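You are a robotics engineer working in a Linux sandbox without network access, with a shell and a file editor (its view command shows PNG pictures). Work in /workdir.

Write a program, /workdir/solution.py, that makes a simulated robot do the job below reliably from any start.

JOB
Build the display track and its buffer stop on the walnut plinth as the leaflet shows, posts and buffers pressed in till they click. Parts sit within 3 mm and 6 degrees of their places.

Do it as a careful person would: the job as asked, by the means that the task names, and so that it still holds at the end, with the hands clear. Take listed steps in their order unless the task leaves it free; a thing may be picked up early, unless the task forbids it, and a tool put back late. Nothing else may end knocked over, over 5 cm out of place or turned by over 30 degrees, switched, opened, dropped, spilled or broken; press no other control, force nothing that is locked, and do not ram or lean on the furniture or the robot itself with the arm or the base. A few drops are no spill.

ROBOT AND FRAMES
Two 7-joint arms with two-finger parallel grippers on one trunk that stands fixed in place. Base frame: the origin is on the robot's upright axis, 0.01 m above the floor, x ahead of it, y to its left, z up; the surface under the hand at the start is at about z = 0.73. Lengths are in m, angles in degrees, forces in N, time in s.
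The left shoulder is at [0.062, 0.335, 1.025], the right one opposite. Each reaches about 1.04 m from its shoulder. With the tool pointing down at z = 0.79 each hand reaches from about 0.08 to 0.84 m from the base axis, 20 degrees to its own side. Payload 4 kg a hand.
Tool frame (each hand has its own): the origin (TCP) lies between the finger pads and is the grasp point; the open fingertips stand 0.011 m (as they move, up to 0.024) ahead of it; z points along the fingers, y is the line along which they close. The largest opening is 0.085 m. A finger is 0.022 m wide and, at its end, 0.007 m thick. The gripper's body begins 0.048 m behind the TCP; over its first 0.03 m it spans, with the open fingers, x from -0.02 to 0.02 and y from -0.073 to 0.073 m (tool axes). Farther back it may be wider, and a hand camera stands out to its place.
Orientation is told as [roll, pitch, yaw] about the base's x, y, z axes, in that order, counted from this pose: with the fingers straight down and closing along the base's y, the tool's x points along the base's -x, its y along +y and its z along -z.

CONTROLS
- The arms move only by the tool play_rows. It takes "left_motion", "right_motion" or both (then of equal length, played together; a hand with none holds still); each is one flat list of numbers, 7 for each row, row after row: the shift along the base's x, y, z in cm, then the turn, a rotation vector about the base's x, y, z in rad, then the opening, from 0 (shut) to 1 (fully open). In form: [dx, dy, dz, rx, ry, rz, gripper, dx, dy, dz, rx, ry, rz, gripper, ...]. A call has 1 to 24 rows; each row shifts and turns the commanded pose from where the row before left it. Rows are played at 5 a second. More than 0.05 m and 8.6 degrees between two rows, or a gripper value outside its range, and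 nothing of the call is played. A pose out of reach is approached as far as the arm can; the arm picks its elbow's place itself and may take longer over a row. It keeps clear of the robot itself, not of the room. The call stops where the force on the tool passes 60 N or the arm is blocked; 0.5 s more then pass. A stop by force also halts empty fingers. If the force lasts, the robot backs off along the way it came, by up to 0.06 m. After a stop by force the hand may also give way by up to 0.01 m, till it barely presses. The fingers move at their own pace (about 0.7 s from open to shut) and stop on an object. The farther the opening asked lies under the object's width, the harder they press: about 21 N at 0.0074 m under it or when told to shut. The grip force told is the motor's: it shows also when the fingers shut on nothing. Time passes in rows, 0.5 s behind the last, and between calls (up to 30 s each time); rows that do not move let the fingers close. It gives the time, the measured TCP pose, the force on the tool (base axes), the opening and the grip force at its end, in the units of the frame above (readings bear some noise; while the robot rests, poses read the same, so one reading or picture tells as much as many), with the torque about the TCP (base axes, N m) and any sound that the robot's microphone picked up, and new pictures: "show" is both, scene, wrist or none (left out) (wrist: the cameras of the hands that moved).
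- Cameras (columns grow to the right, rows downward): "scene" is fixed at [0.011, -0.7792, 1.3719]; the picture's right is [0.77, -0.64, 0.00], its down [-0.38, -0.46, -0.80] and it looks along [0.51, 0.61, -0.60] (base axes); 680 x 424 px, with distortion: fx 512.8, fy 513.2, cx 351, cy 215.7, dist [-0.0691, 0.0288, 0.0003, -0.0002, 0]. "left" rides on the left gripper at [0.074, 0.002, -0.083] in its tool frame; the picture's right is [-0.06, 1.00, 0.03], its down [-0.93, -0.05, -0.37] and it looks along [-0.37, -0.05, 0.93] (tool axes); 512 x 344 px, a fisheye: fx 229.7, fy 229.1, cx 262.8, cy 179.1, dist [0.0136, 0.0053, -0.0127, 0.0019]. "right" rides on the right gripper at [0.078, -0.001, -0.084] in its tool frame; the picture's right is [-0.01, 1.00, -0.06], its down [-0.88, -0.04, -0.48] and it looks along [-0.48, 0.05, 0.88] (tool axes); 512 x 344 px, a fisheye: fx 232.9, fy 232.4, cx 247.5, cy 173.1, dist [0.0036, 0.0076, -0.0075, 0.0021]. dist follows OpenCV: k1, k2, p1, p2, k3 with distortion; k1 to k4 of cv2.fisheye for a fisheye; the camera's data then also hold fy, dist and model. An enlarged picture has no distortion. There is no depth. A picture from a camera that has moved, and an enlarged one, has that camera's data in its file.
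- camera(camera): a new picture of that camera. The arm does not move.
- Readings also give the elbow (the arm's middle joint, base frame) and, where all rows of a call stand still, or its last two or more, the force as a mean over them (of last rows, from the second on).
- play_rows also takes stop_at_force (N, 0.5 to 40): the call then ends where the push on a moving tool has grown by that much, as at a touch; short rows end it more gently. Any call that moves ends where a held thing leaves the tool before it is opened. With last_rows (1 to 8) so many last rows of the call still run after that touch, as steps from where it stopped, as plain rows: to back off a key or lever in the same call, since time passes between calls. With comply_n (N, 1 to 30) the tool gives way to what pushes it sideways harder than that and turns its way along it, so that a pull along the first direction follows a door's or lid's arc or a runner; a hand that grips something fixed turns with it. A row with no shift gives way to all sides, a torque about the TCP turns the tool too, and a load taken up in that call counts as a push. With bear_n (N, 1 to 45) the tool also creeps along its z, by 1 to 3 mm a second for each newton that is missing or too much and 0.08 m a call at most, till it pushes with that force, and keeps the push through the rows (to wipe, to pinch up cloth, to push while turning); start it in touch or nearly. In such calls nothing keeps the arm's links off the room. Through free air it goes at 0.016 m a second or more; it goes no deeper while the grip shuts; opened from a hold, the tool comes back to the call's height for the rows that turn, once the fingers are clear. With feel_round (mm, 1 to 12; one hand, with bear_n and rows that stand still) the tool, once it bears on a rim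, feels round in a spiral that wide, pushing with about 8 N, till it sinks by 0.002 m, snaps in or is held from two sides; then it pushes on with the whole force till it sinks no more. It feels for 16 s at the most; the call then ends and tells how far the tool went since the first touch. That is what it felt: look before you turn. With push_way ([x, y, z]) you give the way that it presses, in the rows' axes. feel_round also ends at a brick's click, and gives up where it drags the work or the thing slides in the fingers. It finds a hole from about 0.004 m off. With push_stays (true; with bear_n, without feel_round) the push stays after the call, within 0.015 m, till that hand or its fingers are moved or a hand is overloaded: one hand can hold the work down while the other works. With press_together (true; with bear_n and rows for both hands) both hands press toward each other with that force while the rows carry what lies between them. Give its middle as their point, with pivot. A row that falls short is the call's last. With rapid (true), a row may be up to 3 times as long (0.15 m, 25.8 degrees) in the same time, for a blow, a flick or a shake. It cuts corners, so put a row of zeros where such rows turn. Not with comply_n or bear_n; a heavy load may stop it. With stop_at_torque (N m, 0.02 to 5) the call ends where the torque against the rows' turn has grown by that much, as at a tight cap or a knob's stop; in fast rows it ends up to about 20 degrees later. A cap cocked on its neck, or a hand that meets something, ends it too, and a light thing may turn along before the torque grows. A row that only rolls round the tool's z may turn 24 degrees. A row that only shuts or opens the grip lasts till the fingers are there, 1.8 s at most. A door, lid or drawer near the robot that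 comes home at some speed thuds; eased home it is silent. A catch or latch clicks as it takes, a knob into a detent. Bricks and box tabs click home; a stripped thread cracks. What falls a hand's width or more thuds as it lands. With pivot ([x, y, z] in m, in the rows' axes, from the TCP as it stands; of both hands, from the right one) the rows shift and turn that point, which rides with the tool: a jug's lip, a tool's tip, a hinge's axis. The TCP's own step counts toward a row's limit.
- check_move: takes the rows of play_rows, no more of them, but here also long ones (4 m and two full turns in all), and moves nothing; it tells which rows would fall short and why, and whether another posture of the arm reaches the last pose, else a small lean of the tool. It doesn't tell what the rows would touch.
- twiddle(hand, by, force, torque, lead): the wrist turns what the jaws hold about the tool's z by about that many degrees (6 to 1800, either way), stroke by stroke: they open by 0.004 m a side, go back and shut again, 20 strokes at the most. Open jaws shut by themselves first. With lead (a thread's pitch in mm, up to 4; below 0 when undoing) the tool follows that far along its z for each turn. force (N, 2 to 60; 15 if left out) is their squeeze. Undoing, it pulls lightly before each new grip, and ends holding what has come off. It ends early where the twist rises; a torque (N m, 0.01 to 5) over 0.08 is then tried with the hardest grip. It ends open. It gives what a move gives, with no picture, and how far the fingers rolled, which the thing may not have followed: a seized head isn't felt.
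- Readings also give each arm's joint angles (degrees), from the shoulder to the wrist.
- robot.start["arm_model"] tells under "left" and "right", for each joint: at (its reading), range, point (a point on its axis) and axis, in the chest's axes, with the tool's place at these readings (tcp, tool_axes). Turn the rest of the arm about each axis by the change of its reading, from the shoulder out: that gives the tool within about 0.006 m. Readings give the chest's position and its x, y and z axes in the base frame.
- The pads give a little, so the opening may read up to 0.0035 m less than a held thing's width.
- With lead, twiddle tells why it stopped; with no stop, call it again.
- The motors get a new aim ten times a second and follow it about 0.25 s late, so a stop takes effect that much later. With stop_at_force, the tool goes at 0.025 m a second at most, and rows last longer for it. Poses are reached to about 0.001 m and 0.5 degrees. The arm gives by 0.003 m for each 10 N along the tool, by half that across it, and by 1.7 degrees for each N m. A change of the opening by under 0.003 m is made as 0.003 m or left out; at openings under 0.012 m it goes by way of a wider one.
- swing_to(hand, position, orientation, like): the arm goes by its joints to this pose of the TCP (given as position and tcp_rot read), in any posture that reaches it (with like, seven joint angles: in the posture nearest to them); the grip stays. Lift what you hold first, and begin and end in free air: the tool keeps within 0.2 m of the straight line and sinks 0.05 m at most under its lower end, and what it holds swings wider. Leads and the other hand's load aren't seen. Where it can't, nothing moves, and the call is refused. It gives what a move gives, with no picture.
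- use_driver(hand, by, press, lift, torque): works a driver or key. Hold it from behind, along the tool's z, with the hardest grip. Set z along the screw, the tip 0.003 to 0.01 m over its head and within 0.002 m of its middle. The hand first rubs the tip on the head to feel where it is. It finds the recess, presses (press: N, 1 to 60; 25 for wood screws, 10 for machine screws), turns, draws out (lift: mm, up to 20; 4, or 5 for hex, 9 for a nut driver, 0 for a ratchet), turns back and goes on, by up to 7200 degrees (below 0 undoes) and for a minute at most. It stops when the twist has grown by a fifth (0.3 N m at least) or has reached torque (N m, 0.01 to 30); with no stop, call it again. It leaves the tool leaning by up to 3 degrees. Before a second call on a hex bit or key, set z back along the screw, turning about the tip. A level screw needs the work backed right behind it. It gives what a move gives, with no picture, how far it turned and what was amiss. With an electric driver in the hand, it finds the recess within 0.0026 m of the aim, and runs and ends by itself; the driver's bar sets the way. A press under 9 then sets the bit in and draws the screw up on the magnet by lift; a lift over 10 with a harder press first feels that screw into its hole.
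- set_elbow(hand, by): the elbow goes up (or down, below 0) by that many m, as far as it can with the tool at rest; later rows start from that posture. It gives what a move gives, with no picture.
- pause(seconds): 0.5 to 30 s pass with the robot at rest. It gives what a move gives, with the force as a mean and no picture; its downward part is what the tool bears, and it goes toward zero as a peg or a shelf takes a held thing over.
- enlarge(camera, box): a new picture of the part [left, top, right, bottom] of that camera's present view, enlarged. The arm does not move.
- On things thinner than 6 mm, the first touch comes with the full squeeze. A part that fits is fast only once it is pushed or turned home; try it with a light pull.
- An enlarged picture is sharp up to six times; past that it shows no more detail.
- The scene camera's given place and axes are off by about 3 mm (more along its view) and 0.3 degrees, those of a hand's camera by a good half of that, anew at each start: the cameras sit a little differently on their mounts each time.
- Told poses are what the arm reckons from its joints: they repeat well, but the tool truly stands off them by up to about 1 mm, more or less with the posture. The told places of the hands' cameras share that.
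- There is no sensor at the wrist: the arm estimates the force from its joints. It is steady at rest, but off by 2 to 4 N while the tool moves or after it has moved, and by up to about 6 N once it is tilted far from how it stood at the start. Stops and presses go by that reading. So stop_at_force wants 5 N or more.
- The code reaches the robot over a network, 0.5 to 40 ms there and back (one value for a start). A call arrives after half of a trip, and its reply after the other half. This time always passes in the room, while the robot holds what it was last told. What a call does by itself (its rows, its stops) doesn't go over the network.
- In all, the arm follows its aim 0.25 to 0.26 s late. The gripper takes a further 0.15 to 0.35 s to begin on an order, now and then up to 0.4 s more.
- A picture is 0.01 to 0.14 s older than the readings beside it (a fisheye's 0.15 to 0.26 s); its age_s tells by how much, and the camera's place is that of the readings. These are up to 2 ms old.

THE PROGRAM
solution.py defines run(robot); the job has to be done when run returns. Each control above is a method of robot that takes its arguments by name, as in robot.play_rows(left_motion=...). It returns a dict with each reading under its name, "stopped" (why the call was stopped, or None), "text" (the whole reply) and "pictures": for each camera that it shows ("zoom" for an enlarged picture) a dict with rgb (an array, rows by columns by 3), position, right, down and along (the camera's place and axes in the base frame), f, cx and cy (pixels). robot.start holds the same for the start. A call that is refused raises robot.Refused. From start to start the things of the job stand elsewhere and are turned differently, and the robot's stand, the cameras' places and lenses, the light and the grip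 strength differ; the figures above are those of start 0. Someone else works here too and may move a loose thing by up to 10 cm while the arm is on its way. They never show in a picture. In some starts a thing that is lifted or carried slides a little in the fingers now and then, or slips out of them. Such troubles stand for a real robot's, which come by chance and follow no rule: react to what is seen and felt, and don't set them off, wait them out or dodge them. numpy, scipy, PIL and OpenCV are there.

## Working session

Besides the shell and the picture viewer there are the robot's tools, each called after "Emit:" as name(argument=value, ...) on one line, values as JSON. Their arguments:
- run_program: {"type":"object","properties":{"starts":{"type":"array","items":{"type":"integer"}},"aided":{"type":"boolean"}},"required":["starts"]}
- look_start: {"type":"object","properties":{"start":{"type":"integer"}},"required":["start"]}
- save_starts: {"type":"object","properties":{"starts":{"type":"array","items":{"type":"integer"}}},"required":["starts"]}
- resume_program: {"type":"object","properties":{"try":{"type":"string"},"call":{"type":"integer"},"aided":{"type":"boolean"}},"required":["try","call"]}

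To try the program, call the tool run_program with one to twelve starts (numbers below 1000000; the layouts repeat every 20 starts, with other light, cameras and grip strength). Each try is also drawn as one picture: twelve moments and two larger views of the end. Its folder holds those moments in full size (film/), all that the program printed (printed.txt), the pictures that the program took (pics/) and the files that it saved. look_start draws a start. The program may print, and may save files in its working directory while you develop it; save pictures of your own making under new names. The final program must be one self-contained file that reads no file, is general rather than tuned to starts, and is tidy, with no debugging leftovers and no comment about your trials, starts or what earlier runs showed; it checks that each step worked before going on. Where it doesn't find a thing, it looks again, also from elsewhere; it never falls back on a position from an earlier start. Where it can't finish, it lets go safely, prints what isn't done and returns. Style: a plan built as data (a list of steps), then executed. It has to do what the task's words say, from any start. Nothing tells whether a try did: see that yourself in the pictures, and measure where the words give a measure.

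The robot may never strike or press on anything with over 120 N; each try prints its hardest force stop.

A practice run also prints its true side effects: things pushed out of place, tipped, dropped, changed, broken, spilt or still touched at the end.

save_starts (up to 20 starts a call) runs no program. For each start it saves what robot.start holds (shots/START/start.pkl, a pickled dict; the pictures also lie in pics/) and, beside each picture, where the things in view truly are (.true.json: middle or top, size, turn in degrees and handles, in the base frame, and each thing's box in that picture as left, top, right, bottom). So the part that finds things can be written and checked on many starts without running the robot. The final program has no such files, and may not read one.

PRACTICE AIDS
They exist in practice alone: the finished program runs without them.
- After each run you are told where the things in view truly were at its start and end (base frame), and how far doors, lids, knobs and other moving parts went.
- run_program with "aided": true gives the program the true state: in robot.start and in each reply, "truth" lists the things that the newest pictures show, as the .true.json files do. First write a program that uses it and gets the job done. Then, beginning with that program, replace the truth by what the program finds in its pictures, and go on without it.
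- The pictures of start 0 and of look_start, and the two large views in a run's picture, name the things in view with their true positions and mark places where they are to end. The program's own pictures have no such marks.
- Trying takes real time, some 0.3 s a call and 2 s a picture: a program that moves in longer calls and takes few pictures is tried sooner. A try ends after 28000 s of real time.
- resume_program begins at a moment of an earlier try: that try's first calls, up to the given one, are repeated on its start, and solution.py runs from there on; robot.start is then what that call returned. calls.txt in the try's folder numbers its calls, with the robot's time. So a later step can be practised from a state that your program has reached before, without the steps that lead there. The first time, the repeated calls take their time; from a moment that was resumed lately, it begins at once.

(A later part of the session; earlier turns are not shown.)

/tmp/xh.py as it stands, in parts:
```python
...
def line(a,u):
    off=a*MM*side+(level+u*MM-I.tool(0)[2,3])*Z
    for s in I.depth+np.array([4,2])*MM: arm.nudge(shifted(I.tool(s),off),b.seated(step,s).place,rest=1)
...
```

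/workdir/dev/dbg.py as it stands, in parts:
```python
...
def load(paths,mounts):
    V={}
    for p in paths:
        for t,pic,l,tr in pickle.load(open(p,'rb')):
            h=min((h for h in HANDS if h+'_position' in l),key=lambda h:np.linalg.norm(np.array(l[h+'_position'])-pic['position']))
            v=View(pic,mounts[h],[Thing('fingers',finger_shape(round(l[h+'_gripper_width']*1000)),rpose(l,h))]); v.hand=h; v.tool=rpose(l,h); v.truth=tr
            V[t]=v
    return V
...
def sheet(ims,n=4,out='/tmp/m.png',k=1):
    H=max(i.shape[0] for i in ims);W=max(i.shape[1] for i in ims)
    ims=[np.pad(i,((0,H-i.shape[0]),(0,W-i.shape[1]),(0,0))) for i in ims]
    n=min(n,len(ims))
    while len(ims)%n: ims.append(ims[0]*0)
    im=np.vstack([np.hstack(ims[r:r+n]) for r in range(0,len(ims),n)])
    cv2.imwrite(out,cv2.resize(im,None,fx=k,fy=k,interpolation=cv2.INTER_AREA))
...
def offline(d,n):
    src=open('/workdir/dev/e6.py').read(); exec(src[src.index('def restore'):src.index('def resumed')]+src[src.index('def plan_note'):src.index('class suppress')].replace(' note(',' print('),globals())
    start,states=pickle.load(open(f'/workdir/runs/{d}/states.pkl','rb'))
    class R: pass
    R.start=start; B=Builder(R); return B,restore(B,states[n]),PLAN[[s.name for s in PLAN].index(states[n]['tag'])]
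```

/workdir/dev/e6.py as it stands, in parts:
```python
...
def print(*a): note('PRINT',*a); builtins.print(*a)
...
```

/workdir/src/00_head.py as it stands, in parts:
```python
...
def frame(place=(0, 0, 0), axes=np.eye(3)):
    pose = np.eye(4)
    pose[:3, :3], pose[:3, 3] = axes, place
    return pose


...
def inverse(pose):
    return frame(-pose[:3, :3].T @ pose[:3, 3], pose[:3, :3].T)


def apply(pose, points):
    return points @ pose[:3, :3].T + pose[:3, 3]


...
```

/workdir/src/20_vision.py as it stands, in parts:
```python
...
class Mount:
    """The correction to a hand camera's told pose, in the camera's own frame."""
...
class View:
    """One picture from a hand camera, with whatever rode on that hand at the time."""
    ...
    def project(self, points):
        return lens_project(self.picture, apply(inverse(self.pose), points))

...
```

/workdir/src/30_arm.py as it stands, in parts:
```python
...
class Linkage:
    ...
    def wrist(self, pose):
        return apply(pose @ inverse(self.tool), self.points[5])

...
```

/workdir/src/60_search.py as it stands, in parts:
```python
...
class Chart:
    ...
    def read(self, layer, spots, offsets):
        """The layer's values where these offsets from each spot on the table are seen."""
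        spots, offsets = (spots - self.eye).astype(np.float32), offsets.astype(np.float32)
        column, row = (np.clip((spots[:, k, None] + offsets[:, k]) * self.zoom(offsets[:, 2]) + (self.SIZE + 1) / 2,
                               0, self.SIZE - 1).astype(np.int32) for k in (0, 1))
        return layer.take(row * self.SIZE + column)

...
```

```bash
cd /workdir && cat src/40_bench.py
```

```text
# --------------------------------------------------------------------------
# The bench: what is known to stand where
# --------------------------------------------------------------------------

SLAB = Shape().block((0, 2000), (-1500, 1500), (-1000, 0))


class Bench:
    """The plinth with what is built on it, the loose parts, and everything that must be left alone."""

    def __init__(self, plinth, scale):
        self.plinth, self.scale = plinth, scale
        self.height = plinth.place[2] - 20 * MM * scale
        self.upright = plinth.pose[:3, 2]
        self.shapes = {name: kind.shape(scale) for name, kind in KINDS.items()}
        self.table = None
        self.fixtures = {}
        self.loose = []
        self.built = {}
        self.last_seen = {}

    def sized(self, drawn):
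        return frame(drawn[:3, 3] * self.scale * MM, drawn[:3, :3])

    def add(self, thing):
        """Notes a thing, unless something else is known to be in its place."""
        for points, depth in ((thing.shape.core(), 0), (thing.shape.skin(4 * MM), 1.5 * MM)):
            gaps = np.min([other.distance(apply(thing.pose, points)) for other in self.things()], axis=0)
            if np.mean(gaps < -depth) > 0.15:
                return
        if KINDS[thing.kind].pinches:
            self.loose.append(thing)
        else:
            self.fixtures[thing.kind] = thing

    def lose(self, part):
        """Notes that a part is no longer where it was thought to be, but probably near there."""
        self.loose = [other for other in self.loose if other is not part]
        self.last_seen[part.kind] = np.r_[part.middle[:2], self.height]

    def missing(self):
        """How many things of each kind are not accounted for."""
        return Counter([step.kind for step in PLAN] + ["holder", "rest"]) - Counter(t.kind for t in self.things())

    def slots(self, kind):
        """Things of that kind as they would stand in their stand."""
        stand, poses = SLOTS.get(kind, (None, []))
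        return [Thing(kind, self.shapes[kind], self.fixtures[stand].pose @ self.sized(pose))
                for pose in poses if stand in self.fixtures]

    def seat(self, step):
        """Where the step's part belongs, given where the plinth or the part that takes it stands."""
        seat = self.plinth.pose @ self.sized(step.seat)
        if step.into:
            seat = self.part(step.into.name).pose @ inverse(self.seat(step.into)) @ seat
        return seat

    def way(self, step):
        return self.seat(step)[:3, :3] @ step.seat[:3, :3].T @ step.way

    def seated(self, step, short=0.0):
        """The step's part as it stands in its seat, or that far short of it."""
        return Thing(step.kind, self.shapes[step.kind], shifted(self.seat(step), -short * self.way(step)))

    def back(self, step):
        """The point behind the step's seat where its push is taken."""
        return apply(self.seat(step), np.array(step.brace) * MM * self.scale)

    def part(self, name):
        return self.built[name].at(self.plinth.pose @ self.built[name].pose)

    def parts(self, but=None):
        return [self.part(name) for name in self.built if name != but]

    def mount(self, name, part):
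        self.built[name] = part.at(inverse(self.plinth.pose) @ part.pose)

    def unmount(self, name, part, seen=True):
        del self.built[name]
        self.lose(part)
        if seen:
            self.loose.append(part)

    def work(self, but=None):
        """The plinth and what is built on it as one thing, standing flat on the table."""
        up = self.plinth.pose[:3, 2]
        pose = turned(self.plinth.pose, np.cross(up, self.upright), angle(up, self.upright))
        pose[2, 3] = self.height + 20 * MM * self.scale
        parts = [part for name, part in self.built.items() if name != but]
        return Thing("work", Group([self.plinth.at(frame()), *parts]), pose)

    def things(self, but=None):
        things = [self.plinth, *self.parts(), *self.fixtures.values(), *self.loose]
        return [thing for thing in things if thing is not but]

    def spot(self, depth, aside):
        """The place on the table that far from its front and that far to the left of the plinth's middle."""
        middle = apply(inverse(self.table.pose), self.plinth.place)[1]
        return apply(self.table.pose, np.array([depth, middle + aside, 0]))

    def free_spots(self, part):
        """A few places with room for the part, well away from the table's edges; the best first."""
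        spots = np.array([self.spot(x, y) for x in np.arange(0.08, 0.36, 0.02) for y in np.arange(-0.36, 0.35, 0.02)])
        gaps = [thing.distance(spots + 5 * MM * Z) for thing in self.things(but=part)]
        gaps = np.min(gaps + [-self.table.distance(spots - 0.1 * Z)], axis=0) - KINDS[part.kind].length * MM / 2
        merits = np.minimum(gaps, 45 * MM) - 0.15 * np.linalg.norm(spots[:, :2] - (0.45, 0), axis=1)
        chosen = []
        for spot in spots[np.argsort(-merits)]:
            if all(np.linalg.norm(spot - other) > 0.12 for other in chosen):
                chosen.append(spot)
        return chosen[:4]

    def room(self, but=None, extra=()):
        """Everything a hand has to keep off, with a wall right behind the table."""
        wall = Thing("wall", SLAB, self.table.pose @ frame((TABLE.corners[:, 0].max() + 20 * MM, 0.5, 1)))
        table = Thing("table", SLAB, frame((0, 0, self.height)))
        return Room([table, wall, *self.things(but), *extra])


class Room:
    """Things to keep clear of."""
    PLENTY = 20 * MM

    def __init__(self, things):
        self.things = things
        self.low = np.array([thing.corners.min(axis=0) for thing in things])
        self.high = np.array([thing.corners.max(axis=0) for thing in things])

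    def gap_to(self, points, most=PLENTY, least=0):
        """The points' clearance; it is exact only between least and most."""
        near = np.all((points.min(axis=0) < self.high + most) & (points.max(axis=0) > self.low - most), axis=1)
        for k in np.flatnonzero(near):
            close = points[points[:, 2] < self.high[k, 2] + most]
            close = close[np.all((close > self.low[k] - most) & (close < self.high[k] + most), axis=1)]
            if len(close):
                most = min(most, self.things[k].distance(close).min())
            if most < least:
                break
        return most

    def gap(self, arm, pose, opening, load=None):
        """The clearance of the arm and its load with the tool at that pose, up to PLENTY."""
        fingers, wrist = arm.body(pose, opening)
        gap = self.gap_to(apply(pose, fingers.shape.skin(4 * MM)))
        if gap > 0:
            gap = min(gap, self.gap_to(apply(pose, wrist.shape.skin(10 * MM)), 24 * MM) - 4 * MM)
        if gap > 0:
            forearm = np.linspace(arm.linkage.wrist(pose), arm.linkage.shoulder, 15)
            gap = min(gap, self.gap_to(forearm, 70 * MM) - 50 * MM)
        if gap > 0 and load:
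            gap = self.gap_to(apply(pose @ load.pose, load.shape.skin(4 * MM)), gap)
        return gap
```

```bash
cd /workdir && awk '/STEP buffer 1 call 387/{q=1} /STEP buffer 1 call 558/{q=0} q' runs/058_start137/trace.txt | grep -v "^bear\|^missing" | sed 's/  */ /g; s/\[ /[/g; s/ g[0-9.]* J7.*|//' | cut -c1-110 | head -128
```

```text
STEP buffer 1 call 387 state 11 cpu 72 missing {}
PLAN buffer at [470.09 -182.25 750.59] up [0.98 0. 0.19] left lean 4 c10 -> left lean 15 c10 
 #389 t557 r n20 d[-326.6 -496.4 116.52] -> [320.6 -500.5 983.6] F[3.6 1.5 -0.2] w21.6 
 #390 t559 l n4 d[0. 0. 0.] -> [320.5 500. 983.3] F[0.6 1.6 -2.2] w33.2 
 #392 t564 l n23 d[134.44 -668.46 -168.32] -> [454.9 -167.5 815.3] F[0.8 1.1 -0.5] w33.2 
 fit112 buffer 0.72 moved [0.84 -0.65 -0.26] [-0.14 -0.35 0.69]
 #394 t565 l n2 d[1.08 -1.4 -15.38] -> [456. -168.5 800.1] F[0.2 0.7 -1.8] w33.2 
 #395 t566 l n1 d[1.69 -2.75 -30.42] {'stop_at_force': 8} -> [457.5 -171.6 769.5] F[1.9 -0.1 -0.5] w33.2 
 #396 t568 l n5 d[0. 0. 0.] -> [457.6 -171.6 769.8] F[2. -0.2 -0.3] w18.4 
 #397 t570 l n6 d[0. 0. 45.] -> [458. -171.7 814.7] F[0.3 -0.4 -2.8] w18.4 
 #399 t574 l n18 d[151.94 227.62 35.52] -> [609.9 55.5 850.2] F[0.6 1.9 0.1] w18.4 
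 fit113 work 0.68 moved [0.09 -1.07 -0.18] [-0.1 0.08 0.25]
 fit114 beam 0.88 moved [0.06 -0.04 0.19] [-0.25 -0.09 -0.17]
 fit115 buffer 0.75 moved [-0.29 -0.35 -0.31] [0.14 0.02 -1.35]
 #401 t576 l n4 d[0.24 -0.82 -18.23] -> [609.8 54.8 831.9] F[0.3 0.9 -0.6] w18.4 
 fit116 work 0.68 moved [0.1 0.25 0.26] [-0.17 0.04 0.09]
 fit117 beam 0.91 moved [0. 0.02 -0.02] [-0.07 -0.01 -0.1 ]
 #404 t581 r n24 d[-20.6 390.12 190.96] -> [300.2 -110.1 1174.4] F[0.7 -0.6 -1.2] w21.6 
 #405 t586 r n15 d[170.83 91.79 -200. ] -> [472.4 -19.5 973.9] F[2. 0.9 -0.1] w21.6 
 #406 t589 r n6 d[0. 0. 0.] -> [472.2 -19.3 974.1] F[3.1 0.6 -1. ] w85.3 
 fit118 work 0.63 moved [-3.15 0.72 1.22] [0.16 0.04 -0.01]
 fit119 buffer 0.73 moved [-0.01 0.26 0.86] [-0.12 -0.03 -0.02]
 #408 t592 r n7 d[0. 0. 0.] -> [472.2 -19.3 974.1] F[3. 0.7 -1.1] w0.0 
 #410 t598 r n24 d[161.88 -25.42 -138.86] -> [633.7 -44.8 835.3] F[1.8 -1. -1.1] w0.0 
 #411 t599 r n4 d[-3.96 15.25 -12.31] -> [629.7 -29.3 823.3] F[1.8 1.3 -3.3] w0.0 
 #412 t600 r n4 d[-1.47 7.1 -0.43] {'stop_at_force': 8} -> [628.2 -22.6 822.6] F[2.1 -1.1 -3.9] w0.0 
 #413 t601 l n2 d[1.38 -2.48 0.17] -> [611.5 52.9 832. ] F[1.7 2.3 -0.8] w18.4 
lined 12.343294773494105 [-2.69 12.49 0.33 -3.5 -1.22 3. ]
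 #414 t602 l n2 d[0.15 -2.46 -0.01] -> [611.5 50.6 832.6] F[2.9 2.9 -0.3] w18.4 
lined 10.343294773494105 [-2.73 10.18 0.93 -3.96 0.4 2.53]
 #415 t604 l n6 d[1.44 -5.56 0.04] -> [612.8 46.5 832.1] F[0.2 4.4 -0.4] w18.4 
 #416 t605 l n2 d[0. 0. 0.] -> [612.8 46.5 832.1] F[0.3 4.4 -0.3] w18.4 
 fit120 work 0.70 moved [0.33 -1.29 0.58] [-0.04 0.16 -0.16]
 fit121 beam 0.93 moved [0.03 -0.02 0.16] [0.27 0.01 0.05]
 fit122 buffer 0.81 moved [-0.23 -0.22 0.03] [-0.07 -0.02 -0.24]
peg in 0.5054591404407924
 #418 t606 l n2 d[-1.21 4.51 0.7 ] -> [611.7 49.1 833.2] F[0.1 -0.4 -2.2] w18.4 
lined 12.343294773494105 [-3.17 9.99 1.32 -10.41 -1.64 -8.52]
 #419 t607 l n2 d[0.43 -0.01 -0.4 ] -> [611.8 49.3 832.7] F[0.8 1.1 -1.5] w18.4 
lined 10.343294773494105 [-2.82 10.26 0.82 -9.94 -3.3 0.67]
 #420 t609 l n6 d[1.49 -5.77 -0. ] -> [613.4 45.9 832.4] F[-0.2 5.3 -1.1] w18.4 
 #421 t610 l n2 d[0. 0. 0.] -> [613.4 45.8 832.2] F[0.6 4.9 -1.4] w18.4 
 fit123 work 0.71 moved [0.45 -0.79 0.45] [0.01 0.07 -0.1 ]
 fit124 beam 0.93 moved [-0.12 -0.04 -0.04] [0.08 0.11 0.02]
 fit125 buffer 0.79 moved [0.13 -0.14 -0.18] [-0.01 -0. 0.23]
peg in 0.5164945141361652
 #423 t610 l n2 d[-1.75 4.36 -1.15] -> [611.7 47.4 831.4] F[0.8 -0.8 -2.6] w18.4 
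lined 12.343294773494105 [-2.94 9.1 -0.38 -14.53 -9.43 -1.24]
 #424 t612 l n2 d[0.49 0.69 -0.12] -> [611.5 48.1 830.9] F[0.7 -1. -2.4] w18.4 
lined 10.343294773494105 [-3.32 10.06 -1.36 2.15 2.22 -1.33]
 #425 t613 l n6 d[1.41 -5.5 -0.01] -> [613.1 45.9 831.6] F[-0.5 5.6 -0.7] w18.4 
 #426 t614 l n2 d[0. 0. 0.] -> [613.2 45.9 831.6] F[-0.5 5.6 -0.9] w18.4 
 fit126 work 0.70 moved [0.04 0.26 0.51] [-0.1 0.03 0.06]
 fit127 beam 0.92 moved [-0.17 -0.07 -0.07] [-0.22 0.05 0.07]
 fit128 buffer 0.80 moved [0.07 0.12 0.08] [-0.1 -0.02 -0.41]
peg in 0.7209408201693194
 #428 t615 r n1 d[-0.28 1.39 -0.02] -> [628.5 -22.8 822.8] F[3.6 -2.6 -4. ] w0.0 
 #429 t616 l n1 d[0.47 -1.81 -0.05] -> [613.2 45. 831.8] F[-1.6 7.8 0.5] w18.4 
 #430 t616 r n1 d[-0.65 1.55 -0.23] -> [629.1 -23.1 823.1] F[3.5 -6. -4.3] w0.0 
 #431 t617 l n1 d[0.73 -1.87 -0.24] -> [614. 45.2 831.8] F[-3.2 10.9 2.1] w18.4 
 #432 t618 r n1 d[-1.26 1.72 -0.64] -> [628.8 -23.1 823.4] F[8.1 -7.1 -2.4] w0.0 
 #433 t619 l n1 d[-0.08 -2.37 -0.26] -> [613.4 44.8 830.6] F[-2.8 14.5 1.6] w18.4 
 #434 t619 r n1 d[-1.14 2.03 -1.02] -> [628.8 -23.4 823.4] F[6.9 -10.6 -0.3] w0.0 
 #435 t620 l n1 d[0.6 -2.56 0.99] -> [613.6 44.7 830.7] F[-4.2 17.2 1.6] w18.4 
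 #436 t621 r n1 d[0.89 -1.9 0.48] -> [629.2 -23.9 822.6] F[7.9 -9.8 1.3] w0.0 
 #437 t622 l n1 d[-0.35 1.86 -0.11] -> [613.7 43.6 830.5] F[-2.7 12.1 -0.1] w18.4 
 #438 t622 r n1 d[0.89 -1.9 0.48] -> [629.3 -24.3 822.6] F[7.3 -7. -0.2] w0.0 
 #439 t623 l n1 d[-0.35 1.86 -0.11] -> [613.8 43.2 831. ] F[-1.3 8.8 0.6] w18.4 
 #440 t624 r n1 d[0.89 -1.9 0.48] -> [628.9 -24.7 822.7] F[5.2 -4.5 -1.3] w0.0 
 #441 t624 l n1 d[-0.35 1.86 -0.11] -> [613.7 42.9 830.8] F[0.1 4.7 1.2] w18.4 
 #442 t625 r n1 d[0.89 -1.9 0.48] -> [629.1 -24.9 822.8] F[4.4 -2.6 -1.3] w0.0 
 #443 t626 l n1 d[-0.35 1.86 -0.11] -> [613.5 43.1 830.7] F[1.4 1.5 -0.3] w18.4 
 #444 t627 l n2 d[0. 0. 0.] -> [613.5 43.1 830.7] F[1.1 1.5 -0.4] w18.4 
 fit129 work 0.71 moved [1.04 -1.47 -0.1 ] [-0.24 -0.19 -0.26]
 fit130 beam 0.92 moved [-0.11 -0.01 -0.06] [-0.2 0.04 0.03]
 fit131 buffer 0.76 moved [-0.04 0.26 0.59] [-3.17 -0.78 -0.04]
peg in 0.8446940683367997 slid 0.6455847686603534
 #446 t628 r n1 d[-0.38 1.6 -0.06] -> [628.8 -24.4 822.7] F[3.8 -3.8 -1.3] w0.0 
 #447 t628 l n1 d[0.47 -1.57 0.09] -> [613.9 43. 831. ] F[0.1 3.5 0.3] w18.4 
 #448 t629 r n1 d[-0.23 1.8 0.04] -> [629.2 -24.1 822.9] F[3.8 -5.5 -2.5] w0.0 
 #449 t630 l n1 d[0.13 -1.84 -0.2 ] -> [614.2 43.1 830.7] F[-0.6 6.4 1.6] w18.4 
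 #450 t630 r n1 d[-0.82 1.89 -0.13] -> [629.1 -24.1 822.8] F[5. -7.4 -2.4] w0.0 
 #451 t631 l n1 d[-0.24 -2.22 0.12] -> [613.9 42.4 830.9] F[-1.3 8.3 -0.4] w18.4 
 #452 t632 r n1 d[-0.86 2.18 -0. ] -> [629.1 -24.1 823. ] F[5.9 -10.5 -1.6] w0.0 
 #453 t632 l n1 d[0.13 -2.33 -0.04] -> [614.2 42.3 830.7] F[-2. 11. 0.3] w18.4 
 #454 t633 r n1 d[-0.99 2.52 -0.32] -> [629.2 -24.1 823.2] F[6.6 -12. -0.4] w0.0 
 #455 t634 l n1 d[-0.1 -2.76 0.12] -> [614.1 42. 830.8] F[-3. 15.4 1.2] w18.4 
 #456 t635 r n1 d[-1.16 2.89 -0.54] -> [629. -24.1 822.8] F[7.9 -16.1 0. ] w0.0 
 #457 t635 l n1 d[0.05 -3.08 0.05] -> [614.3 41.9 830.2] F[-4.9 18.5 2.7] w18.4 
 #458 t636 r n1 d[-1.19 3.35 -0.14] -> [629.2 -23.8 822.8] F[7.6 -19. 1.4] w0.0 
 #459 t637 l n1 d[-0.19 -3.51 0.84] -> [614.2 41. 828. ] F[-3.8 21.8 -2.3] w18.4 
 #460 t638 r n1 d[-1.62 3.77 -0.27] -> [629.5 -23.4 823.4] F[9.6 -23.9 1.9] w0.0 
 #461 t638 r n2 d[1.73 -4.68 0.35] -> [629.3 -23.5 823.4] F[5.6 -21.4 -0.3] w0.0 
 #462 t639 l n1 d[0.07 3.8 -0.24] -> [614.1 41. 827.7] F[-2.2 17.9 -3.8] w18.4 
 #463 t640 r n2 d[1.73 -4.68 0.35] -> [629.3 -23.6 823.2] F[4.8 -15.2 -1.8] w0.0 
 #464 t641 l n1 d[0.07 3.8 -0.24] -> [614.1 41.6 828. ] F[-0.8 13.4 -4. ] w18.4 
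 #465 t642 r n2 d[1.73 -4.68 0.35] -> [629.1 -23.7 823.6] F[4.7 -10. -1.8] w0.0 
 #466 t642 l n1 d[0.07 3.8 -0.24] -> [613.8 41.2 828.3] F[-0.5 9.1 -4.5] w18.4 
 #467 t643 r n2 d[1.73 -4.68 0.35] -> [629.2 -24. 823.8] F[2.6 -3.6 -2.1] w0.0 
 #468 t644 l n1 d[0.07 3.8 -0.24] -> [613.7 41.6 829.9] F[-1.7 3.9 -3.9] w18.4 
 #469 t645 l n2 d[0. 0. 0.] -> [613.8 41.6 829.8] F[-1.9 4.3 -3.5] w18.4 
 fit132 work 0.68 moved [0.06 0.73 -0.02] [-0.3 -0.09 0.03]
 fit133 beam 0.85 moved [0.23 0.27 0.85] [1.65 -0.03 0.09]
 fit134 buffer 0.38 moved [0.2 0.79 0.47] [-0.15 0.01 1.05]
 fit135 buffer 0.70 moved [0.1 1.38 2.02] [-9.06 -2.15 0.99]
peg in -0.7770965297279868 slid 3.0766060956413206
 #471 t646 l n3 d[0.28 3.29 2.57] -> [614. 42.8 833.2] F[-0.1 3.5 -2.5] w18.4 
lined 12.343294773494105 [-2.16 10.03 -2.53 -3.96 -4.02 -3.03]
 #472 t647 l n2 d[0.52 0.21 -0.96] -> [614. 42.7 833.6] F[-0.3 3.5 -2.9] w18.4 
lined 10.343294773494105 [-2.19 9.92 -2.13 -3.96 -4.02 -4.77]
 #473 t649 l n6 d[1.33 -5.19 -0.09] -> [615.3 41.5 833.5] F[-2.9 8.3 -0.3] w18.4 
 #474 t650 l n2 d[0. 0. 0.] -> [615.3 41.4 833.5] F[-2.9 8.3 -0.1] w18.4 
 fit136 work 0.66 moved [-0.53 1.06 0.31] [0.18 0.16 0.13]
 fit137 beam 0.88 moved [-0.09 -0.13 -0.17] [-1.06 -0.09 -0.19]
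 fit138 buffer 0.76 moved [-0.36 0. -0.12] [-0.64 -0.16 0.02]
peg in 0.06841875867225934
 #476 t651 l n2 d[-2.86 3.49 -1.28] -> [613.5 41.6 832.4] F[1.4 3.3 -1.3] w18.4 
lined 12.343294773494105 [-2.87 8.31 -2.3 -6.36 -11.92 -1.51]
 #477 t652 l n2 d[-0.65 1.44 -0.34] -> [611.5 42.3 831.4] F[0.8 1.1 -4.1] w18.4 
lined 10.343294773494105 [-4.84 9.02 -3.3 -7.24 -8.57 3.64]
 #478 t654 l n6 d[1.29 -5.06 -0.04] -> [613.3 41.8 831.9] F[-0.9 6.7 -1.9] w18.4 
 #479 t654 l n2 d[0. 0. 0.] -> [613.3 41.7 831.9] F[-0.6 6.7 -2. ] w18.4 
 fit139 work 0.70 moved [-0.14 0.14 -0.13] [-0.05 -0.08 -0.03]
 fit140 beam 0.89 moved [-0.14 -0.04 -0.31] [-0.96 -0.07 0.16]
 fit141 buffer 0.76 moved [-0.15 0.01 -0.21] [-0.84 -0.22 0.06]
peg in -0.193244727856038
 #481 t655 l n2 d[-0.42 3.81 1.94] -> [613.3 41.8 833.3] F[-0.5 2.5 -4.2] w18.4 
lined 12.343294773494105 [-2.6 8.19 -1.34 0.56 -6.58 2.38]
```

```bash
cd /workdir; python3 - <<'E'
import glob,re
for d in sorted(glob.glob('runs/04[5-9]_*')+glob.glob('runs/05*_*')):
    try: L=open(d+'/trace.txt').read().split('\n')
    except: continue
    out='';on=False
    for l in L:
        if l.startswith('STEP'): 
            on='buffer' in l
            if on: out+=' |'
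        if not on: continue
        if l.startswith('peg in'):
            a=l.split()
            out+=(' >%.1f'%float(a[2])+('(s%.0f)'%float(a[4]) if float(a[4])>1.5 else '')) if len(a)>3 else ' %.1f'%float(a[2])
        elif 'snap' in l: out+=' *'
        elif l.startswith('caught'): out+=' C'
    print(d[5:],out)
E
```

```text
045_start115  |
046_start115  |
047_start115  | 0.7 >1.3 >13.2(s5) | | | | |
048_start115  | *
049_start116  | 1.0 >2.4 >3.3 >15.0(s2) >14.9(s5) * | |
050_start116  | 0.7 >2.3 >3.8 >2.8(s3) * | 1.3 >4.0 >4.8 *
051_start117  | 0.1 -0.2 0.4 0.2 0.9 >2.4 >4.3 >3.9 >3.3(s2) * | 0.6 0.0 1.0 >2.6 >4.0 >14.5(s2) >14.5(s2) *
052_start121  | 1.1 >2.7 * | 0.7 >1.7 >4.0 *
052_start122  | 1.3 >4.4 * | 1.2 >4.9 *
052_start124  | 0.2 0.3 -0.5 -0.5 -0.2 0.9 >3.9 >3.7 * | 1.8 >4.0 *
052_start125  | 1.0 >4.9 * | 1.1 *
052_start126  | 2.0 * | 1.9 *
052_start127  | 1.2 * | | | | 3.0 *
053_start126 
054_start127 
055_start124 
056_start117 
057_start128  | 2.9 * | 0.9 *
057_start129  | 1.2 >4.6 * | | 1.1 >4.0 *
057_start130  | | | | | | | | | | * | * | | 2.6 * | | 2.0 *
057_start131  | 1.4 >5.2 * | 1.3 >4.4 *
057_start132  | -0.2 -0.0 1.2 * | 1.8 *
057_start135  | 1.5 * | 1.7 *
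058_start133  | | | 1.4 >4.3 * | | | | | | | |
058_start134  | -0.0 -0.0 0.4 0.6 >2.2 * | -0.2 -0.2 0.8 >2.3 *
058_start136  | 0.8 >2.7 >4.5 * | 1.0 >3.9 *
058_start137  | 0.5 0.5 0.7 >0.8 >-0.8(s3) 0.1 -0.2 0.2 -0.3 0.0 -0.2 -0.4 -0.4 -0.1 -0.0 -0.4 C C | 0.5 0.8 >2.6 >3.7 * | 0.6 -0.0 0.5 -0.1 0.6 >1.7 >2.6 C *
058_start138  | 1.0 >4.5 * | 1.2 *
058_start139  | 0.8 >2.5 >4.5 * | 0.8 >2.4 >4.8 *
058_start140  | 1.3 >3.9 >4.5 * | 0.8 >3.0 C *
058_start143  | | -0.0 0.8 >4.8 * | 1.4 >4.5 *
```

```bash
cd /workdir && awk '/STEP buffer 2 call/{q=1} /STEP lantern/{q=0} q' runs/058_start140/trace.txt | awk '/peg in 2/{q=1} q' | grep -v "^bear\|^missing" | sed 's/  */ /g; s/\[ /[/g; s/ g[0-9.]* J7.*|//; s/ t[0-9]* / /; s/ w[0-9.]* *$//' | cut -c1-100 | awk 'NR>10' | awk '/snap/{print; exit} {print}' | awk 'NR<8 || NR>13'
```

```text
 #573 l n1 d[-1.36 -2.38 0.77] -> [461.9 -196.7 828.4] F[2.4 17.2 -1. ]
 #574 r n1 d[-1.15 3.22 0.07] -> [453.1 -272.7 817. ] F[1.6 -21.7 1.1]
 #575 l n1 d[-1.61 -2.74 0.63] -> [461.2 -197.3 827.9] F[2.5 19.4 -1.3]
 #576 r n1 d[-0.42 3.53 0.25] -> [452.4 -270.5 817.6] F[0. -24. 2.3]
 #577 l n1 d[-1.17 -3.07 1.44] -> [461.3 -199. 828.1] F[3.4 20.7 -2.9]
 #578 r n1 d[0.68 3.58 -0.58] -> [452.8 -267.8 817.3] F[-1.5 -25.5 3.2]
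 #579 r n1 d[0.4 -3.59 -0.2 ] -> [452.9 -267.8 817.2] F[-0.9 -20.7 2.8]
 #586 l n1 d[1.29 3.22 -1.2 ] -> [461.5 -199. 828.4] F[1.6 2.6 -3. ]
 #587 l n2 d[0. 0. 0.] -> [461.5 -199. 828.4] F[1.6 2.6 -2.9]
 fit164 work 0.61 moved [0.84 5.39 -0.29] [-0.22 -0.02 0. ]
 fit165 work 0.63 moved [0.82 5.43 -0.24] [-0.2 -0.02 0.01]
 fit166 beam 0.90 moved [-0.09 -0.03 0.31] [-0.65 0.37 -0.01]
 fit167 buffer 0.14 moved [-0.81 -1.03 -0.2 ] [0.52 -0.07 0.34]
 fit168 buffer 0.32 moved [-2.22 7.32 -0.06] [-0.83 0.09 0.21]
 fit169 buffer 0.34 moved [-4.37 7.64 0.73] [-0.32 0.04 1.83]
 #589 l n1 d[0. 0. 0.] -> [461.5 -199. 828.4] F[1.5 2.7 -2.9]
 #590 r n8 d[-7.83 -53.4 22.71] -> [445.5 -320.2 840.1] F[3.9 -0.8 1.1]
caught the buffer sits askew in the fingers
 #591 l n4 d[0. 0. 0.] -> [460.9 -200.3 829.3] F[1.8 -0.7 -1.4]
 #592 l n6 d[3.12 22.68 38.74] -> [463.2 -177.7 867.9] F[0.9 -0.2 -0.1]
 fit170 work 0.41 moved [-0.89 -0.09 -1.21] [-0.37 -0.13 -0.09]
 fit171 work 0.41 moved [-0.9 -0.08 -1.21] [-0.38 -0.15 -0.08]
 fit172 beam 0.83 moved [-1.52 0.42 -0.15] [0.26 -0.25 0.09]
 fit173 buffer 0.24 moved [0.6 -0.07 -0.08] [-0.07 0.01 -0.21]
 fit174 buffer 0.68 moved [1.17 4.42 -2.08] [-1.44 0.18 -2.82]
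 fit175 buffer 0.30 moved [0.75 1.58 -0.29] [-0.28 0.03 -1.12]
 fit176 buffer 0.71 moved [0.8 2.23 -1.74] [-3.47 0.51 -2.96]
 fit177 buffer 0.50 moved [0.6 0.76 -0.12] [-0.26 0.02 -1.54]
 fit178 buffer 0.72 moved [0.51 0.27 -1.71] [-3.34 0.44 -2.95]
 fit179 buffer 0.48 moved [0.34 -1.12 0.01] [0.14 -0.04 -1.34]
 fit180 buffer 0.72 moved [0.21 -1.7 -1.68] [-3.26 0.47 -2.95]
 fit181 buffer 0.23 moved [0.58 0.14 0.16] [0.21 -0.04 -0.29]
 fit182 buffer 0.69 moved [-0.03 -3.45 -1.9 ] [-1.24 0.16 -2.83]
seen buffer 2 [-1.71 0.46 4.37] [-2.95 -3.37 0.06] short 4.4 off 3.2
SQUEEZE call 593 state 14
 #595 l n23 d[-143.2 677.7 101.89] -> [320.5 501.1 970.4] F[1.1 -0.4 -0.1]
 #597 r n3 d[0.87 26.62 -13.28] -> [446.1 -293.1 826.6] F[3.6 -1.5 0.7]
 #598 r n5 d[2.59 17.13 -10. ] -> [448.7 -276. 816.3] F[2.7 -0.9 1.2]
 #599 r n4 d[1.38 6.96 0.41] {'stop_at_force': 8} -> [450.1 -268.9 816.3] F[2. -0.3 -0.1]
 #600 l n5 d[0. 0. 0.] -> [320.6 501. 970.4] F[1.3 -0.3 0.9]
 #602 l n23 d[143.71 -654.87 -145.38] -> [463.6 -154.5 826.2] F[-0.8 0.4 -2.9]
 #603 l n4 d[-2.59 -17.13 -10. ] -> [460.7 -172. 815.7] F[-1.1 -0.6 -2.9]
 #604 l n4 d[-0.1 -6.41 -0.56] {'stop_at_force': 8} -> [460.9 -177.6 815.7] F[-0.7 -1.4 -1.2]
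 #605 r n1 d[0.6 3.95 -0.06] -> [451.1 -267.7 816.1] F[2.2 -4.5 0.7]
 #606 l n7 d[-0.75 -4.94 2.07] -> [461.3 -179. 816.2] F[0. 5.3 -2.2]
 #607 r n1 d[0.19 1.71 0.14] -> [451.5 -268.2 816.7] F[1.8 -7. 0. ]
 #608 l n1 d[-0.27 -1.89 0.07] -> [462.5 -179.4 816.8] F[-0.5 8.7 -1.8]
 #609 r n1 d[-0.36 2.11 -0.44] -> [451.6 -268.4 816. ] F[2.4 -11.7 0.7]
 #610 l n1 d[-1.71 -1.94 -0.64] -> [461.4 -179.5 815.7] F[1. 12.3 -0.8]
 #611 r n1 d[-0.62 2.51 0.22] -> [451.6 -268.3 816.3] F[1.3 -16.1 2.4]
 #612 l n1 d[-0.77 -2.36 0.53] -> [461.4 -179.5 815.9] F[1. 16.1 -0.8]
 #613 r n1 d[-0.53 2.82 -0.22] -> [451.7 -268.3 816. ] F[2.7 -18.5 2.6]
 #614 l n1 d[-0.89 -2.71 0.4 ] -> [461.8 -179.9 816.2] F[0.9 21.4 -0.7]
 #615 r n1 d[-0.82 3.28 0.3 ] -> [451.5 -268.2 816.3] F[2.9 -23.9 2.6]
 #616 l n1 d[-1.51 -3. 0.12] -> [462.8 -180.2 815.8] F[1.2 26.5 -0.4]
 #617 r n1 d[-0.84 3.76 0.09] -> [451.4 -268.1 816.6] F[4.3 -29.5 2.4]
 #618 l n1 d[-2.94 -3.24 0.62] -> [462.4 -180.1 815.3] F[3.3 31.3 -0.9]
 #619 r n1 d[-0.74 4.26 -0.37] -> [450.8 -267.8 816.5] F[3.2 -35.9 4.7]
 #620 l n1 d[-2.97 -3.78 1.32] -> [462. -180.2 815.4] F[3.3 38.5 -1.7]
 #621 r n1 d[-0.16 4.77 -0.4 ] -> [450.9 -268. 816. ] F[-0.1 -43.6 4.7]
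 #622 l n1 d[-2.89 -4.39 1.48] -> [462.2 -180.6 816.2] F[4.3 45.5 -0.8]
 #623 r n1 d[-0.19 5.51 0.24] -> [451.5 -267.6 815.8] F[5.5 -36.2 -0.6]
 #624 l n1 d[-3.6 -4.97 0.7 ] -> [458.9 -182.9 818.6] F[3.4 52. 2.9] w0.0 heard: snap
```

```bash
cd /workdir && cat dev/dbg.py | head -30; grep -n "^TABLE\|^LEAFLET\|def leaflet" -A3 src/*.py | cut -c1-170 | head -24; ls shots | tr '\n' ' '; ls shots/0 shots/0/pics
```

```text
import glob,pickle,sys,time
exec(''.join(open(f).read() for f in sorted(glob.glob('/workdir/src/*.py'))))
np.set_printoptions(precision=2,suppress=True,linewidth=170)
def rpose(l,h): return frame(l[h+'_position'],Rotation.from_euler('xyz',l[h+'_tcp_rot'],degrees=True).as_matrix()@FINGERS_DOWN[:3,:3])
def load(paths,mounts):
    V={}
    for p in paths:
        for t,pic,l,tr in pickle.load(open(p,'rb')):
            h=min((h for h in HANDS if h+'_position' in l),key=lambda h:np.linalg.norm(np.array(l[h+'_position'])-pic['position']))
            v=View(pic,mounts[h],[Thing('fingers',finger_shape(round(l[h+'_gripper_width']*1000)),rpose(l,h))]); v.hand=h; v.tool=rpose(l,h); v.truth=tr
            V[t]=v
    return V
def draw(things,v,others=(),k=1,crop=False,label=''):
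    im=cv2.resize(v.picture['rgb'][:,:,::-1].copy(),None,fx=k,fy=k,interpolation=cv2.INTER_CUBIC); al=[]
    for t in things:
        p=probe(t,v,1.2*MM,[o for o in others if o is not t])
        if not len(p.points): continue
        w=p.match(np.zeros(len(p.points)),.3*MM)[1]
        for u,a in zip((v.project(p.points)+.5)*k-.5,w):
            cv2.circle(im,tuple(int(c*16) for c in u),14,(0,int(255*min(1,2*a)),int(255*min(1,2-2*a))) if a>.25 else (255,0,255),-1,cv2.LINE_AA,4); al.append(u)
    if crop and al:
        al=np.array(al); c=(al.min(0)+al.max(0))/2; r=(al.max(0)-al.min(0)).max()/2*1.25
        im=cv2.warpAffine(im,np.array([[256/r,0,256-256/r*c[0]],[0,256/r,256-256/r*c[1]]]),(512,512),flags=cv2.INTER_CUBIC)
    cv2.putText(im,label,(3,14),0,.5,(0,0,0),3); cv2.putText(im,label,(3,14),0,.5,(0,255,255),1)
    return im
def sheet(ims,n=4,out='/tmp/m.png',k=1):
    H=max(i.shape[0] for i in ims);W=max(i.shape[1] for i in ims)
    ims=[np.pad(i,((0,H-i.shape[0]),(0,W-i.shape[1]),(0,0))) for i in ims]
    n=min(n,len(ims))
    while len(ims)%n: ims.append(ims[0]*0)
src/10_shapes.py:135:TABLE = Shape().block((0, 490), (0, 2000), (-200, 0))
src/10_shapes.py-136-CORNERS = ((-1, -1), (1, -1), (1, 1), (-1, 1))
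src/10_shapes.py-137-PEG = [(2, -9), (3, -7.8), (3, 0)]
src/10_shapes.py-138-
--
src/10_shapes.py:219:def leaflet_shape(scale):
src/10_shapes.py-220-    """The leaning board and its stand; the origin is the middle of its foot, x points behind it."""
src/10_shapes.py-221-    shape = Shape(scale, 4).line((0, -200, 3), (0, 200, 3))
src/10_shapes.py-222-    for y in (-200, 200):
--
src/60_search.py:170:def leaflet_sides(pose, views, known):
src/60_search.py-171-    """Where the white face of a leaflet at about that pose ends, to the right and to the left."""
src/60_search.py-172-    aside, heights = np.arange(-300, 301) * MM, np.arange(15, 220, 5) * MM
src/60_search.py-173-    face = apply(pose, heights[:, None, None] * np.array([0.53, 0, 1]) + aside[:, None] * Y)
0 1 10 1000 1005 1010 11 12 123454 13 14 15 16 17 18 19 2 20 21 22 23 25 3 30 31 4 40 45 5 50 54321 6 60 65 7 70 777777 8 9 999990 shots/0:
pics
start.pkl

shots/0/pics:
000_left.json
000_left.png
000_left.true.json
000_right.json
000_right.png
000_right.true.json
000_scene.json
000_scene.png
000_scene.true.json
```

```bash
cd /workdir && export OMP_NUM_THREADS=1; grep -n "def offline" -A16 dev/dbg.py | cut -c1-160; python3 - <<'E'
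import json
t=json.load(open('shots/0/pics/000_scene.true.json'))
print(type(t), (t if isinstance(t,list) else list(t.items()))[0])
E
```

```text
59:def offline(d,n):
60-    src=open('/workdir/dev/e6.py').read(); exec(src[src.index('def restore'):src.index('def resumed')]+src[src.index('def plan_note'):src.index('class suppre
61-    start,states=pickle.load(open(f'/workdir/runs/{d}/states.pkl','rb'))
62-    class R: pass
63-    R.start=start; B=Builder(R); return B,restore(B,states[n]),PLAN[[s.name for s in PLAN].index(states[n]['tag'])]
<class 'dict'> ('time_s', 0.0)
```

```bash
cd /workdir && export OMP_NUM_THREADS=1; python3 - <<'E'
import json,glob,os
exec(open('dev/dbg.py').read())
t=json.load(open('shots/0/pics/000_scene.true.json'))
k=[k for k in t if isinstance(t[k],list)][0]
tabs={}
for d in sorted(glob.glob('runs/05[278]_*')):
    n=int(d.split('start')[1])%20
    try:
        B,b,_=offline(d[5:],0); tabs[n]=B.bench
    except Exception as e: print(d,e)
for n in sorted(tabs):
    b=tabs[n]; T=inverse(b.table.pose); items={}
    for s in os.listdir('shots'):
        if int(s)%20==n:
            for f in glob.glob(f'shots/{s}/pics/*.true.json'):
                for o in json.load(open(f))[k]:
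                    p=o.get('middle') or o.get('top'); items.setdefault(o['name'],[]).append((apply(T,np.array(p))*1000,o['size']))
    pl=apply(T,b.plinth.place)*1000
    sl=max(p[1] for nm in('oak sleeper','red stop beam') for p,_ in items.get(nm,[]))
    others={nm:v for nm,v in items.items() if not any(w in nm for w in('sleeper','rail','stop','buffer','track'))}
    tall=sorted((int(p[1]),int(p[0]),int(p[2]+s[2]*500),nm[-14:]) for nm,v in others.items() for p,s in v[:1] if p[2]>25 and 0<p[0]<500)
    print(n,'plinth',pl[:2].astype(int),'ours to',int(sl),'nearest other',int(min([p[1] for v in others.values() for p,_ in v if 0<p[0]<500]+[9999])),tall[:2])
E
```

```text
Traceback (most recent call last):
  File "<stdin>", line 17, in <module>
  File "<string>", line 53, in apply
ValueError: matmul: Input operand 0 does not have enough dimensions (has 0, gufunc core with signature (n?,k),(k,m?)->(n?,m?) requires 1)
```

```bash
cd /workdir && export OMP_NUM_THREADS=1; cat > /tmp/lay2.py <<'E'
import json,glob,os
exec(open('dev/dbg.py').read())
t=json.load(open('shots/0/pics/000_scene.true.json'))
k=[k for k in t if isinstance(t[k],list)][0]
print(t[k][0])
key=[a for a in t[k][0] if a.startswith(('mid','pos','cent'))][0]
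tabs={}
for d in sorted(glob.glob('runs/05[278]_*')):
    n=int(d.split('start')[1])%20
    B,b,_=offline(d[5:],0); tabs[n]=B.bench
for n in sorted(tabs):
    b=tabs[n]; T=inverse(b.table.pose); items={}
    for s in os.listdir('shots'):
        if int(s)%20==n:
            for f in glob.glob(f'shots/{s}/pics/*.true.json'):
                for o in json.load(open(f))[k]:
                    if key in o: items.setdefault(o['name'],[]).append((apply(T,np.array(o[key]))*1000,o['size']))
    pl=apply(T,b.plinth.place)*1000
    sl=max(p[1] for nm in('oak sleeper','red stop beam') for p,_ in items.get(nm,[]))
    others={nm:v for nm,v in items.items() if not any(w in nm for w in('sleeper','rail','stop','buffer','track'))}
    tall=sorted((int(p[1]),int(p[0]),int(p[2]+s[2]*500),nm[-14:]) for nm,v in others.items() for p,s in v[:1] if p[2]>25 and 0<p[0]<500)
    print(n,'plinth',pl[:2].astype(int),'ours to',int(sl),'nearest other',int(min([p[1] for v in others.values() for p,_ in v if 0<p[0]<500]+[9999])),tall[:2])
E
python3 - < /tmp/lay2.py
```

```text
{'name': 'walnut track plinth', 'centre': [0.501, -0.116, 0.741], 'size': [0.359, 0.148, 0.021], 'yaw': -98.0, 'tilt': 0, 'foot_top_z': [0.73, 0.751], 'box': [259, 167, 410, 291]}
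0 plinth [193 436] ours to 860 nearest other 9999 []
1 plinth [171 426] ours to 882 nearest other 9999 []
2 plinth [215 455] ours to 838 nearest other 9999 []
3 plinth [204 446] ours to 885 nearest other 9999 []
4 plinth [203 402] ours to 890 nearest other 9999 []
5 plinth [199 408] ours to 847 nearest other 961 []
6 plinth [222 391] ours to 871 nearest other 9999 []
7 plinth [190 437] ours to 906 nearest other 9999 []
8 plinth [214 467] ours to 889 nearest other 9999 []
9 plinth [205 403] ours to 887 nearest other 9999 []
10 plinth [203 487] ours to 829 nearest other 946 []
11 plinth [199 424] ours to 864 nearest other 9999 []
12 plinth [192 385] ours to 908 nearest other 9999 []
13 plinth [199 438] ours to 857 nearest other 9999 []
14 plinth [197 401] ours to 840 nearest other 9999 []
15 plinth [197 429] ours to 831 nearest other 9999 []
16 plinth [217 485] ours to 873 nearest other 9999 []
17 plinth [175 442] ours to 841 nearest other 9999 []
18 plinth [197 420] ours to 908 nearest other 937 []
19 plinth [197 427] ours to 830 nearest other 9999 []
```

```bash
cd /workdir && export OMP_NUM_THREADS=1; python3 - <<'E'
exec(open('dev/dbg.py').read())
import json
B,b,_=offline('058_start133',20); T=inverse(B.bench.table.pose)
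tool=frame((.689,.713,.886),Rotation.from_euler('xyz',(-140,-5.5,-97),degrees=True).as_matrix())
print(apply(T,tool[:3,3])*1000, apply(T,B.arms[0].linkage.wrist(tool))*1000)
ims=[]
for d in ['058_start133','058_start134','058_start136','058_start138','057_start130','057_start132']:
    B,b,_=offline(d,0); P=B.bench.table.pose
    f=sorted(glob.glob(f'runs/{d}/pics/*_left.png'))
    best=None
    for g in f:
        j=json.load(open(g[:-3]+'json')); y=apply(inverse(P),np.array(j['position']))[1]
        if best is None or y>best[0]: best=(y,g,j)
        if y>.7: break
    _,g,j=best
    j['rgb']=cv2.imread(g)[:,:,::-1]
    v=View(j,Mount(),[])
    xs,ys=np.meshgrid(np.arange(.7,-.1,-.003),np.arange(1.7,.5,-.003),indexing='ij')
    px=v.project(apply(P,np.c_[xs.ravel(),ys.ravel(),0*xs.ravel()])).reshape(*xs.shape,2).astype(np.float32)
    im=cv2.remap(cv2.imread(g),px[...,0],px[...,1],cv2.INTER_LINEAR)
    for y in (.9,1.,1.1): cv2.line(im,(int((1.7-y)/.003),0),(int((1.7-y)/.003),400),(0,255,255),1)
    ims.append(im)
sheet(ims,3,'/tmp/m.png')
E
```

```text
[ 386.45 1266.63  154.49] [ 189.97 1304.66  390.58]
```

View /tmp/m.png

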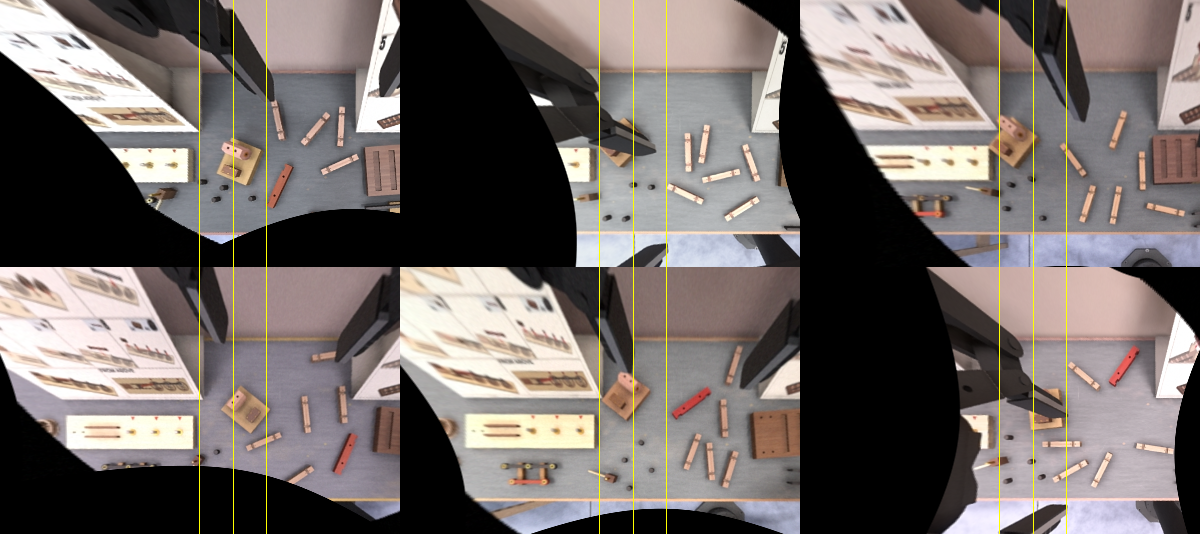

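```bash
cd /workdir && sed -n 1,62p src/60_search.py; grep -n "TABLE\b" src/*.py | cut -c1-150
```

```text
# --------------------------------------------------------------------------
# Searching: where in a picture a kind of thing may lie
# --------------------------------------------------------------------------

def resting(shape, up):
    """The pose of a shape that lies at the origin with that side up."""
    pose = turn(np.cross(up, Z) if up[2] > -1 else X, angle(up, Z))
    corners = apply(pose, shape.corners)
    low, high = corners.min(axis=0), corners.max(axis=0)
    return shifted(pose, -np.r_[(low + high)[:2] / 2, low[2]])


def stencil(shape, pose):
    """For a resting shape: points inside it, points round it, and its edges as seen from above."""
    above = apply(inverse(pose), 0.3 * Z)
    rim, tangents = shape.edges(above)
    tangents = tangents @ pose[:3, :3].T
    keep = thinned(np.flatnonzero(~shape.hides(rim, above, -0.05 * MM) & (np.abs(tangents[:, 2]) < 0.5)), 70)
    x, y, top = apply(pose, shape.corners).max(axis=0)
    sides = [(a, b) for a in (-1, 1) for b in (-0.8, -0.3, 0, 0.3, 0.8)]
    moat = [((x + 7 * MM) * a, (y + 7 * MM) * b, z) for a, b in sides + [side[::-1] for side in sides] for z in (0, top)]
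    return apply(pose, shape.core()), np.array(moat), apply(pose, rim[keep]), tangents[keep]


class Chart:
    """A view laid flat on the table: the colour and the edge in each of its cells."""
    CELL, SIZE = 2 * MM, 600

    def __init__(self, view, table, known=()):
        self.eye, self.height = view.eye, table.place[2]
        self.likelihood = lru_cache(maxsize=None)(self._likelihood)
        steps = (np.arange(self.SIZE) - self.SIZE / 2) * self.CELL
        self.grid = np.dstack([*np.meshgrid(self.eye[0] + steps, self.eye[1] + steps),
                               np.full((self.SIZE, self.SIZE), self.height)])
        screens = view.riders + [thing for thing in known if thing.kind not in TINTS]
        self.open = view.frames(self.grid) & ~self.covered_by(screens)
        self.outside = table.distance(self.grid - 40 * MM * Z)
        shades = np.log(view.sample(self.grid) + 8)
        bare = self.open & (self.outside < -20 * MM) & ~self.covered_by(known)
        shades -= commonest(shades[bare if bare.sum() > 500 else self.open])
        self.tints = np.dstack([shades.mean(axis=2), -np.diff(shades, axis=2)])
        slope = cv2.Scharr(shades, -1, 1, 0) / 32 + 1j * cv2.Scharr(shades, -1, 0, 1) / 32
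        edges = (slope ** 2).sum(axis=2) * self.open
        edges /= np.abs(edges) + 0.07 ** 2
        self.edges = cv2.GaussianBlur(edges.real, (0, 0), 1) + 1j * cv2.GaussianBlur(edges.imag, (0, 0), 1)

    def zoom(self, heights):
        """Cells to a metre, for things that far above the table."""
        drop = self.eye[2] - self.height
        return (drop / self.CELL / np.maximum(drop - heights, 5 * MM)).astype(np.float32)

    def read(self, layer, spots, offsets):
        """The layer's values where these offsets from each spot on the table are seen."""
        spots, offsets = (spots - self.eye).astype(np.float32), offsets.astype(np.float32)
        column, row = (np.clip((spots[:, k, None] + offsets[:, k]) * self.zoom(offsets[:, 2]) + (self.SIZE + 1) / 2,
                               0, self.SIZE - 1).astype(np.int32) for k in (0, 1))
        return layer.take(row * self.SIZE + column)

    def covered_by(self, things):
        mask = np.zeros((self.SIZE, self.SIZE), np.uint8)
        for corners in (apply(thing.pose, piece) for thing in things for piece in thing.shape.pieces):
            cells = (corners - self.eye)[:, :2] * self.zoom(corners[:, 2:] - self.height) + (self.SIZE + 1) / 2
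src/10_shapes.py:135:TABLE = Shape().block((0, 490), (0, 2000), (-200, 0))
src/40_bench.py:115:        wall = Thing("wall", SLAB, self.table.pose @ frame((TABLE.corners[:, 0].max() + 20 * MM, 0.5, 1)))
src/60_search.py:143:        options.append((Thing("table", TABLE, pose @ frame(corner)), total))
src/60_search.py:192:    foot = TABLE.corners[:, 0].max() - leaflet_shape(1).corners[:, 0].max()
src/65_scout.py:5:ROUGH_TABLE = Thing("table", Shape().block((300, 760), (-400, 400), (-200, 0)), frame((0, 0, 0.735)))
src/65_scout.py:83:        rough = ROUGH_TABLE.at(frame(bench.height * Z))
src/65_scout.py:93:        self.lay_out(*find_plinth(views, ROUGH_TABLE), views)
```

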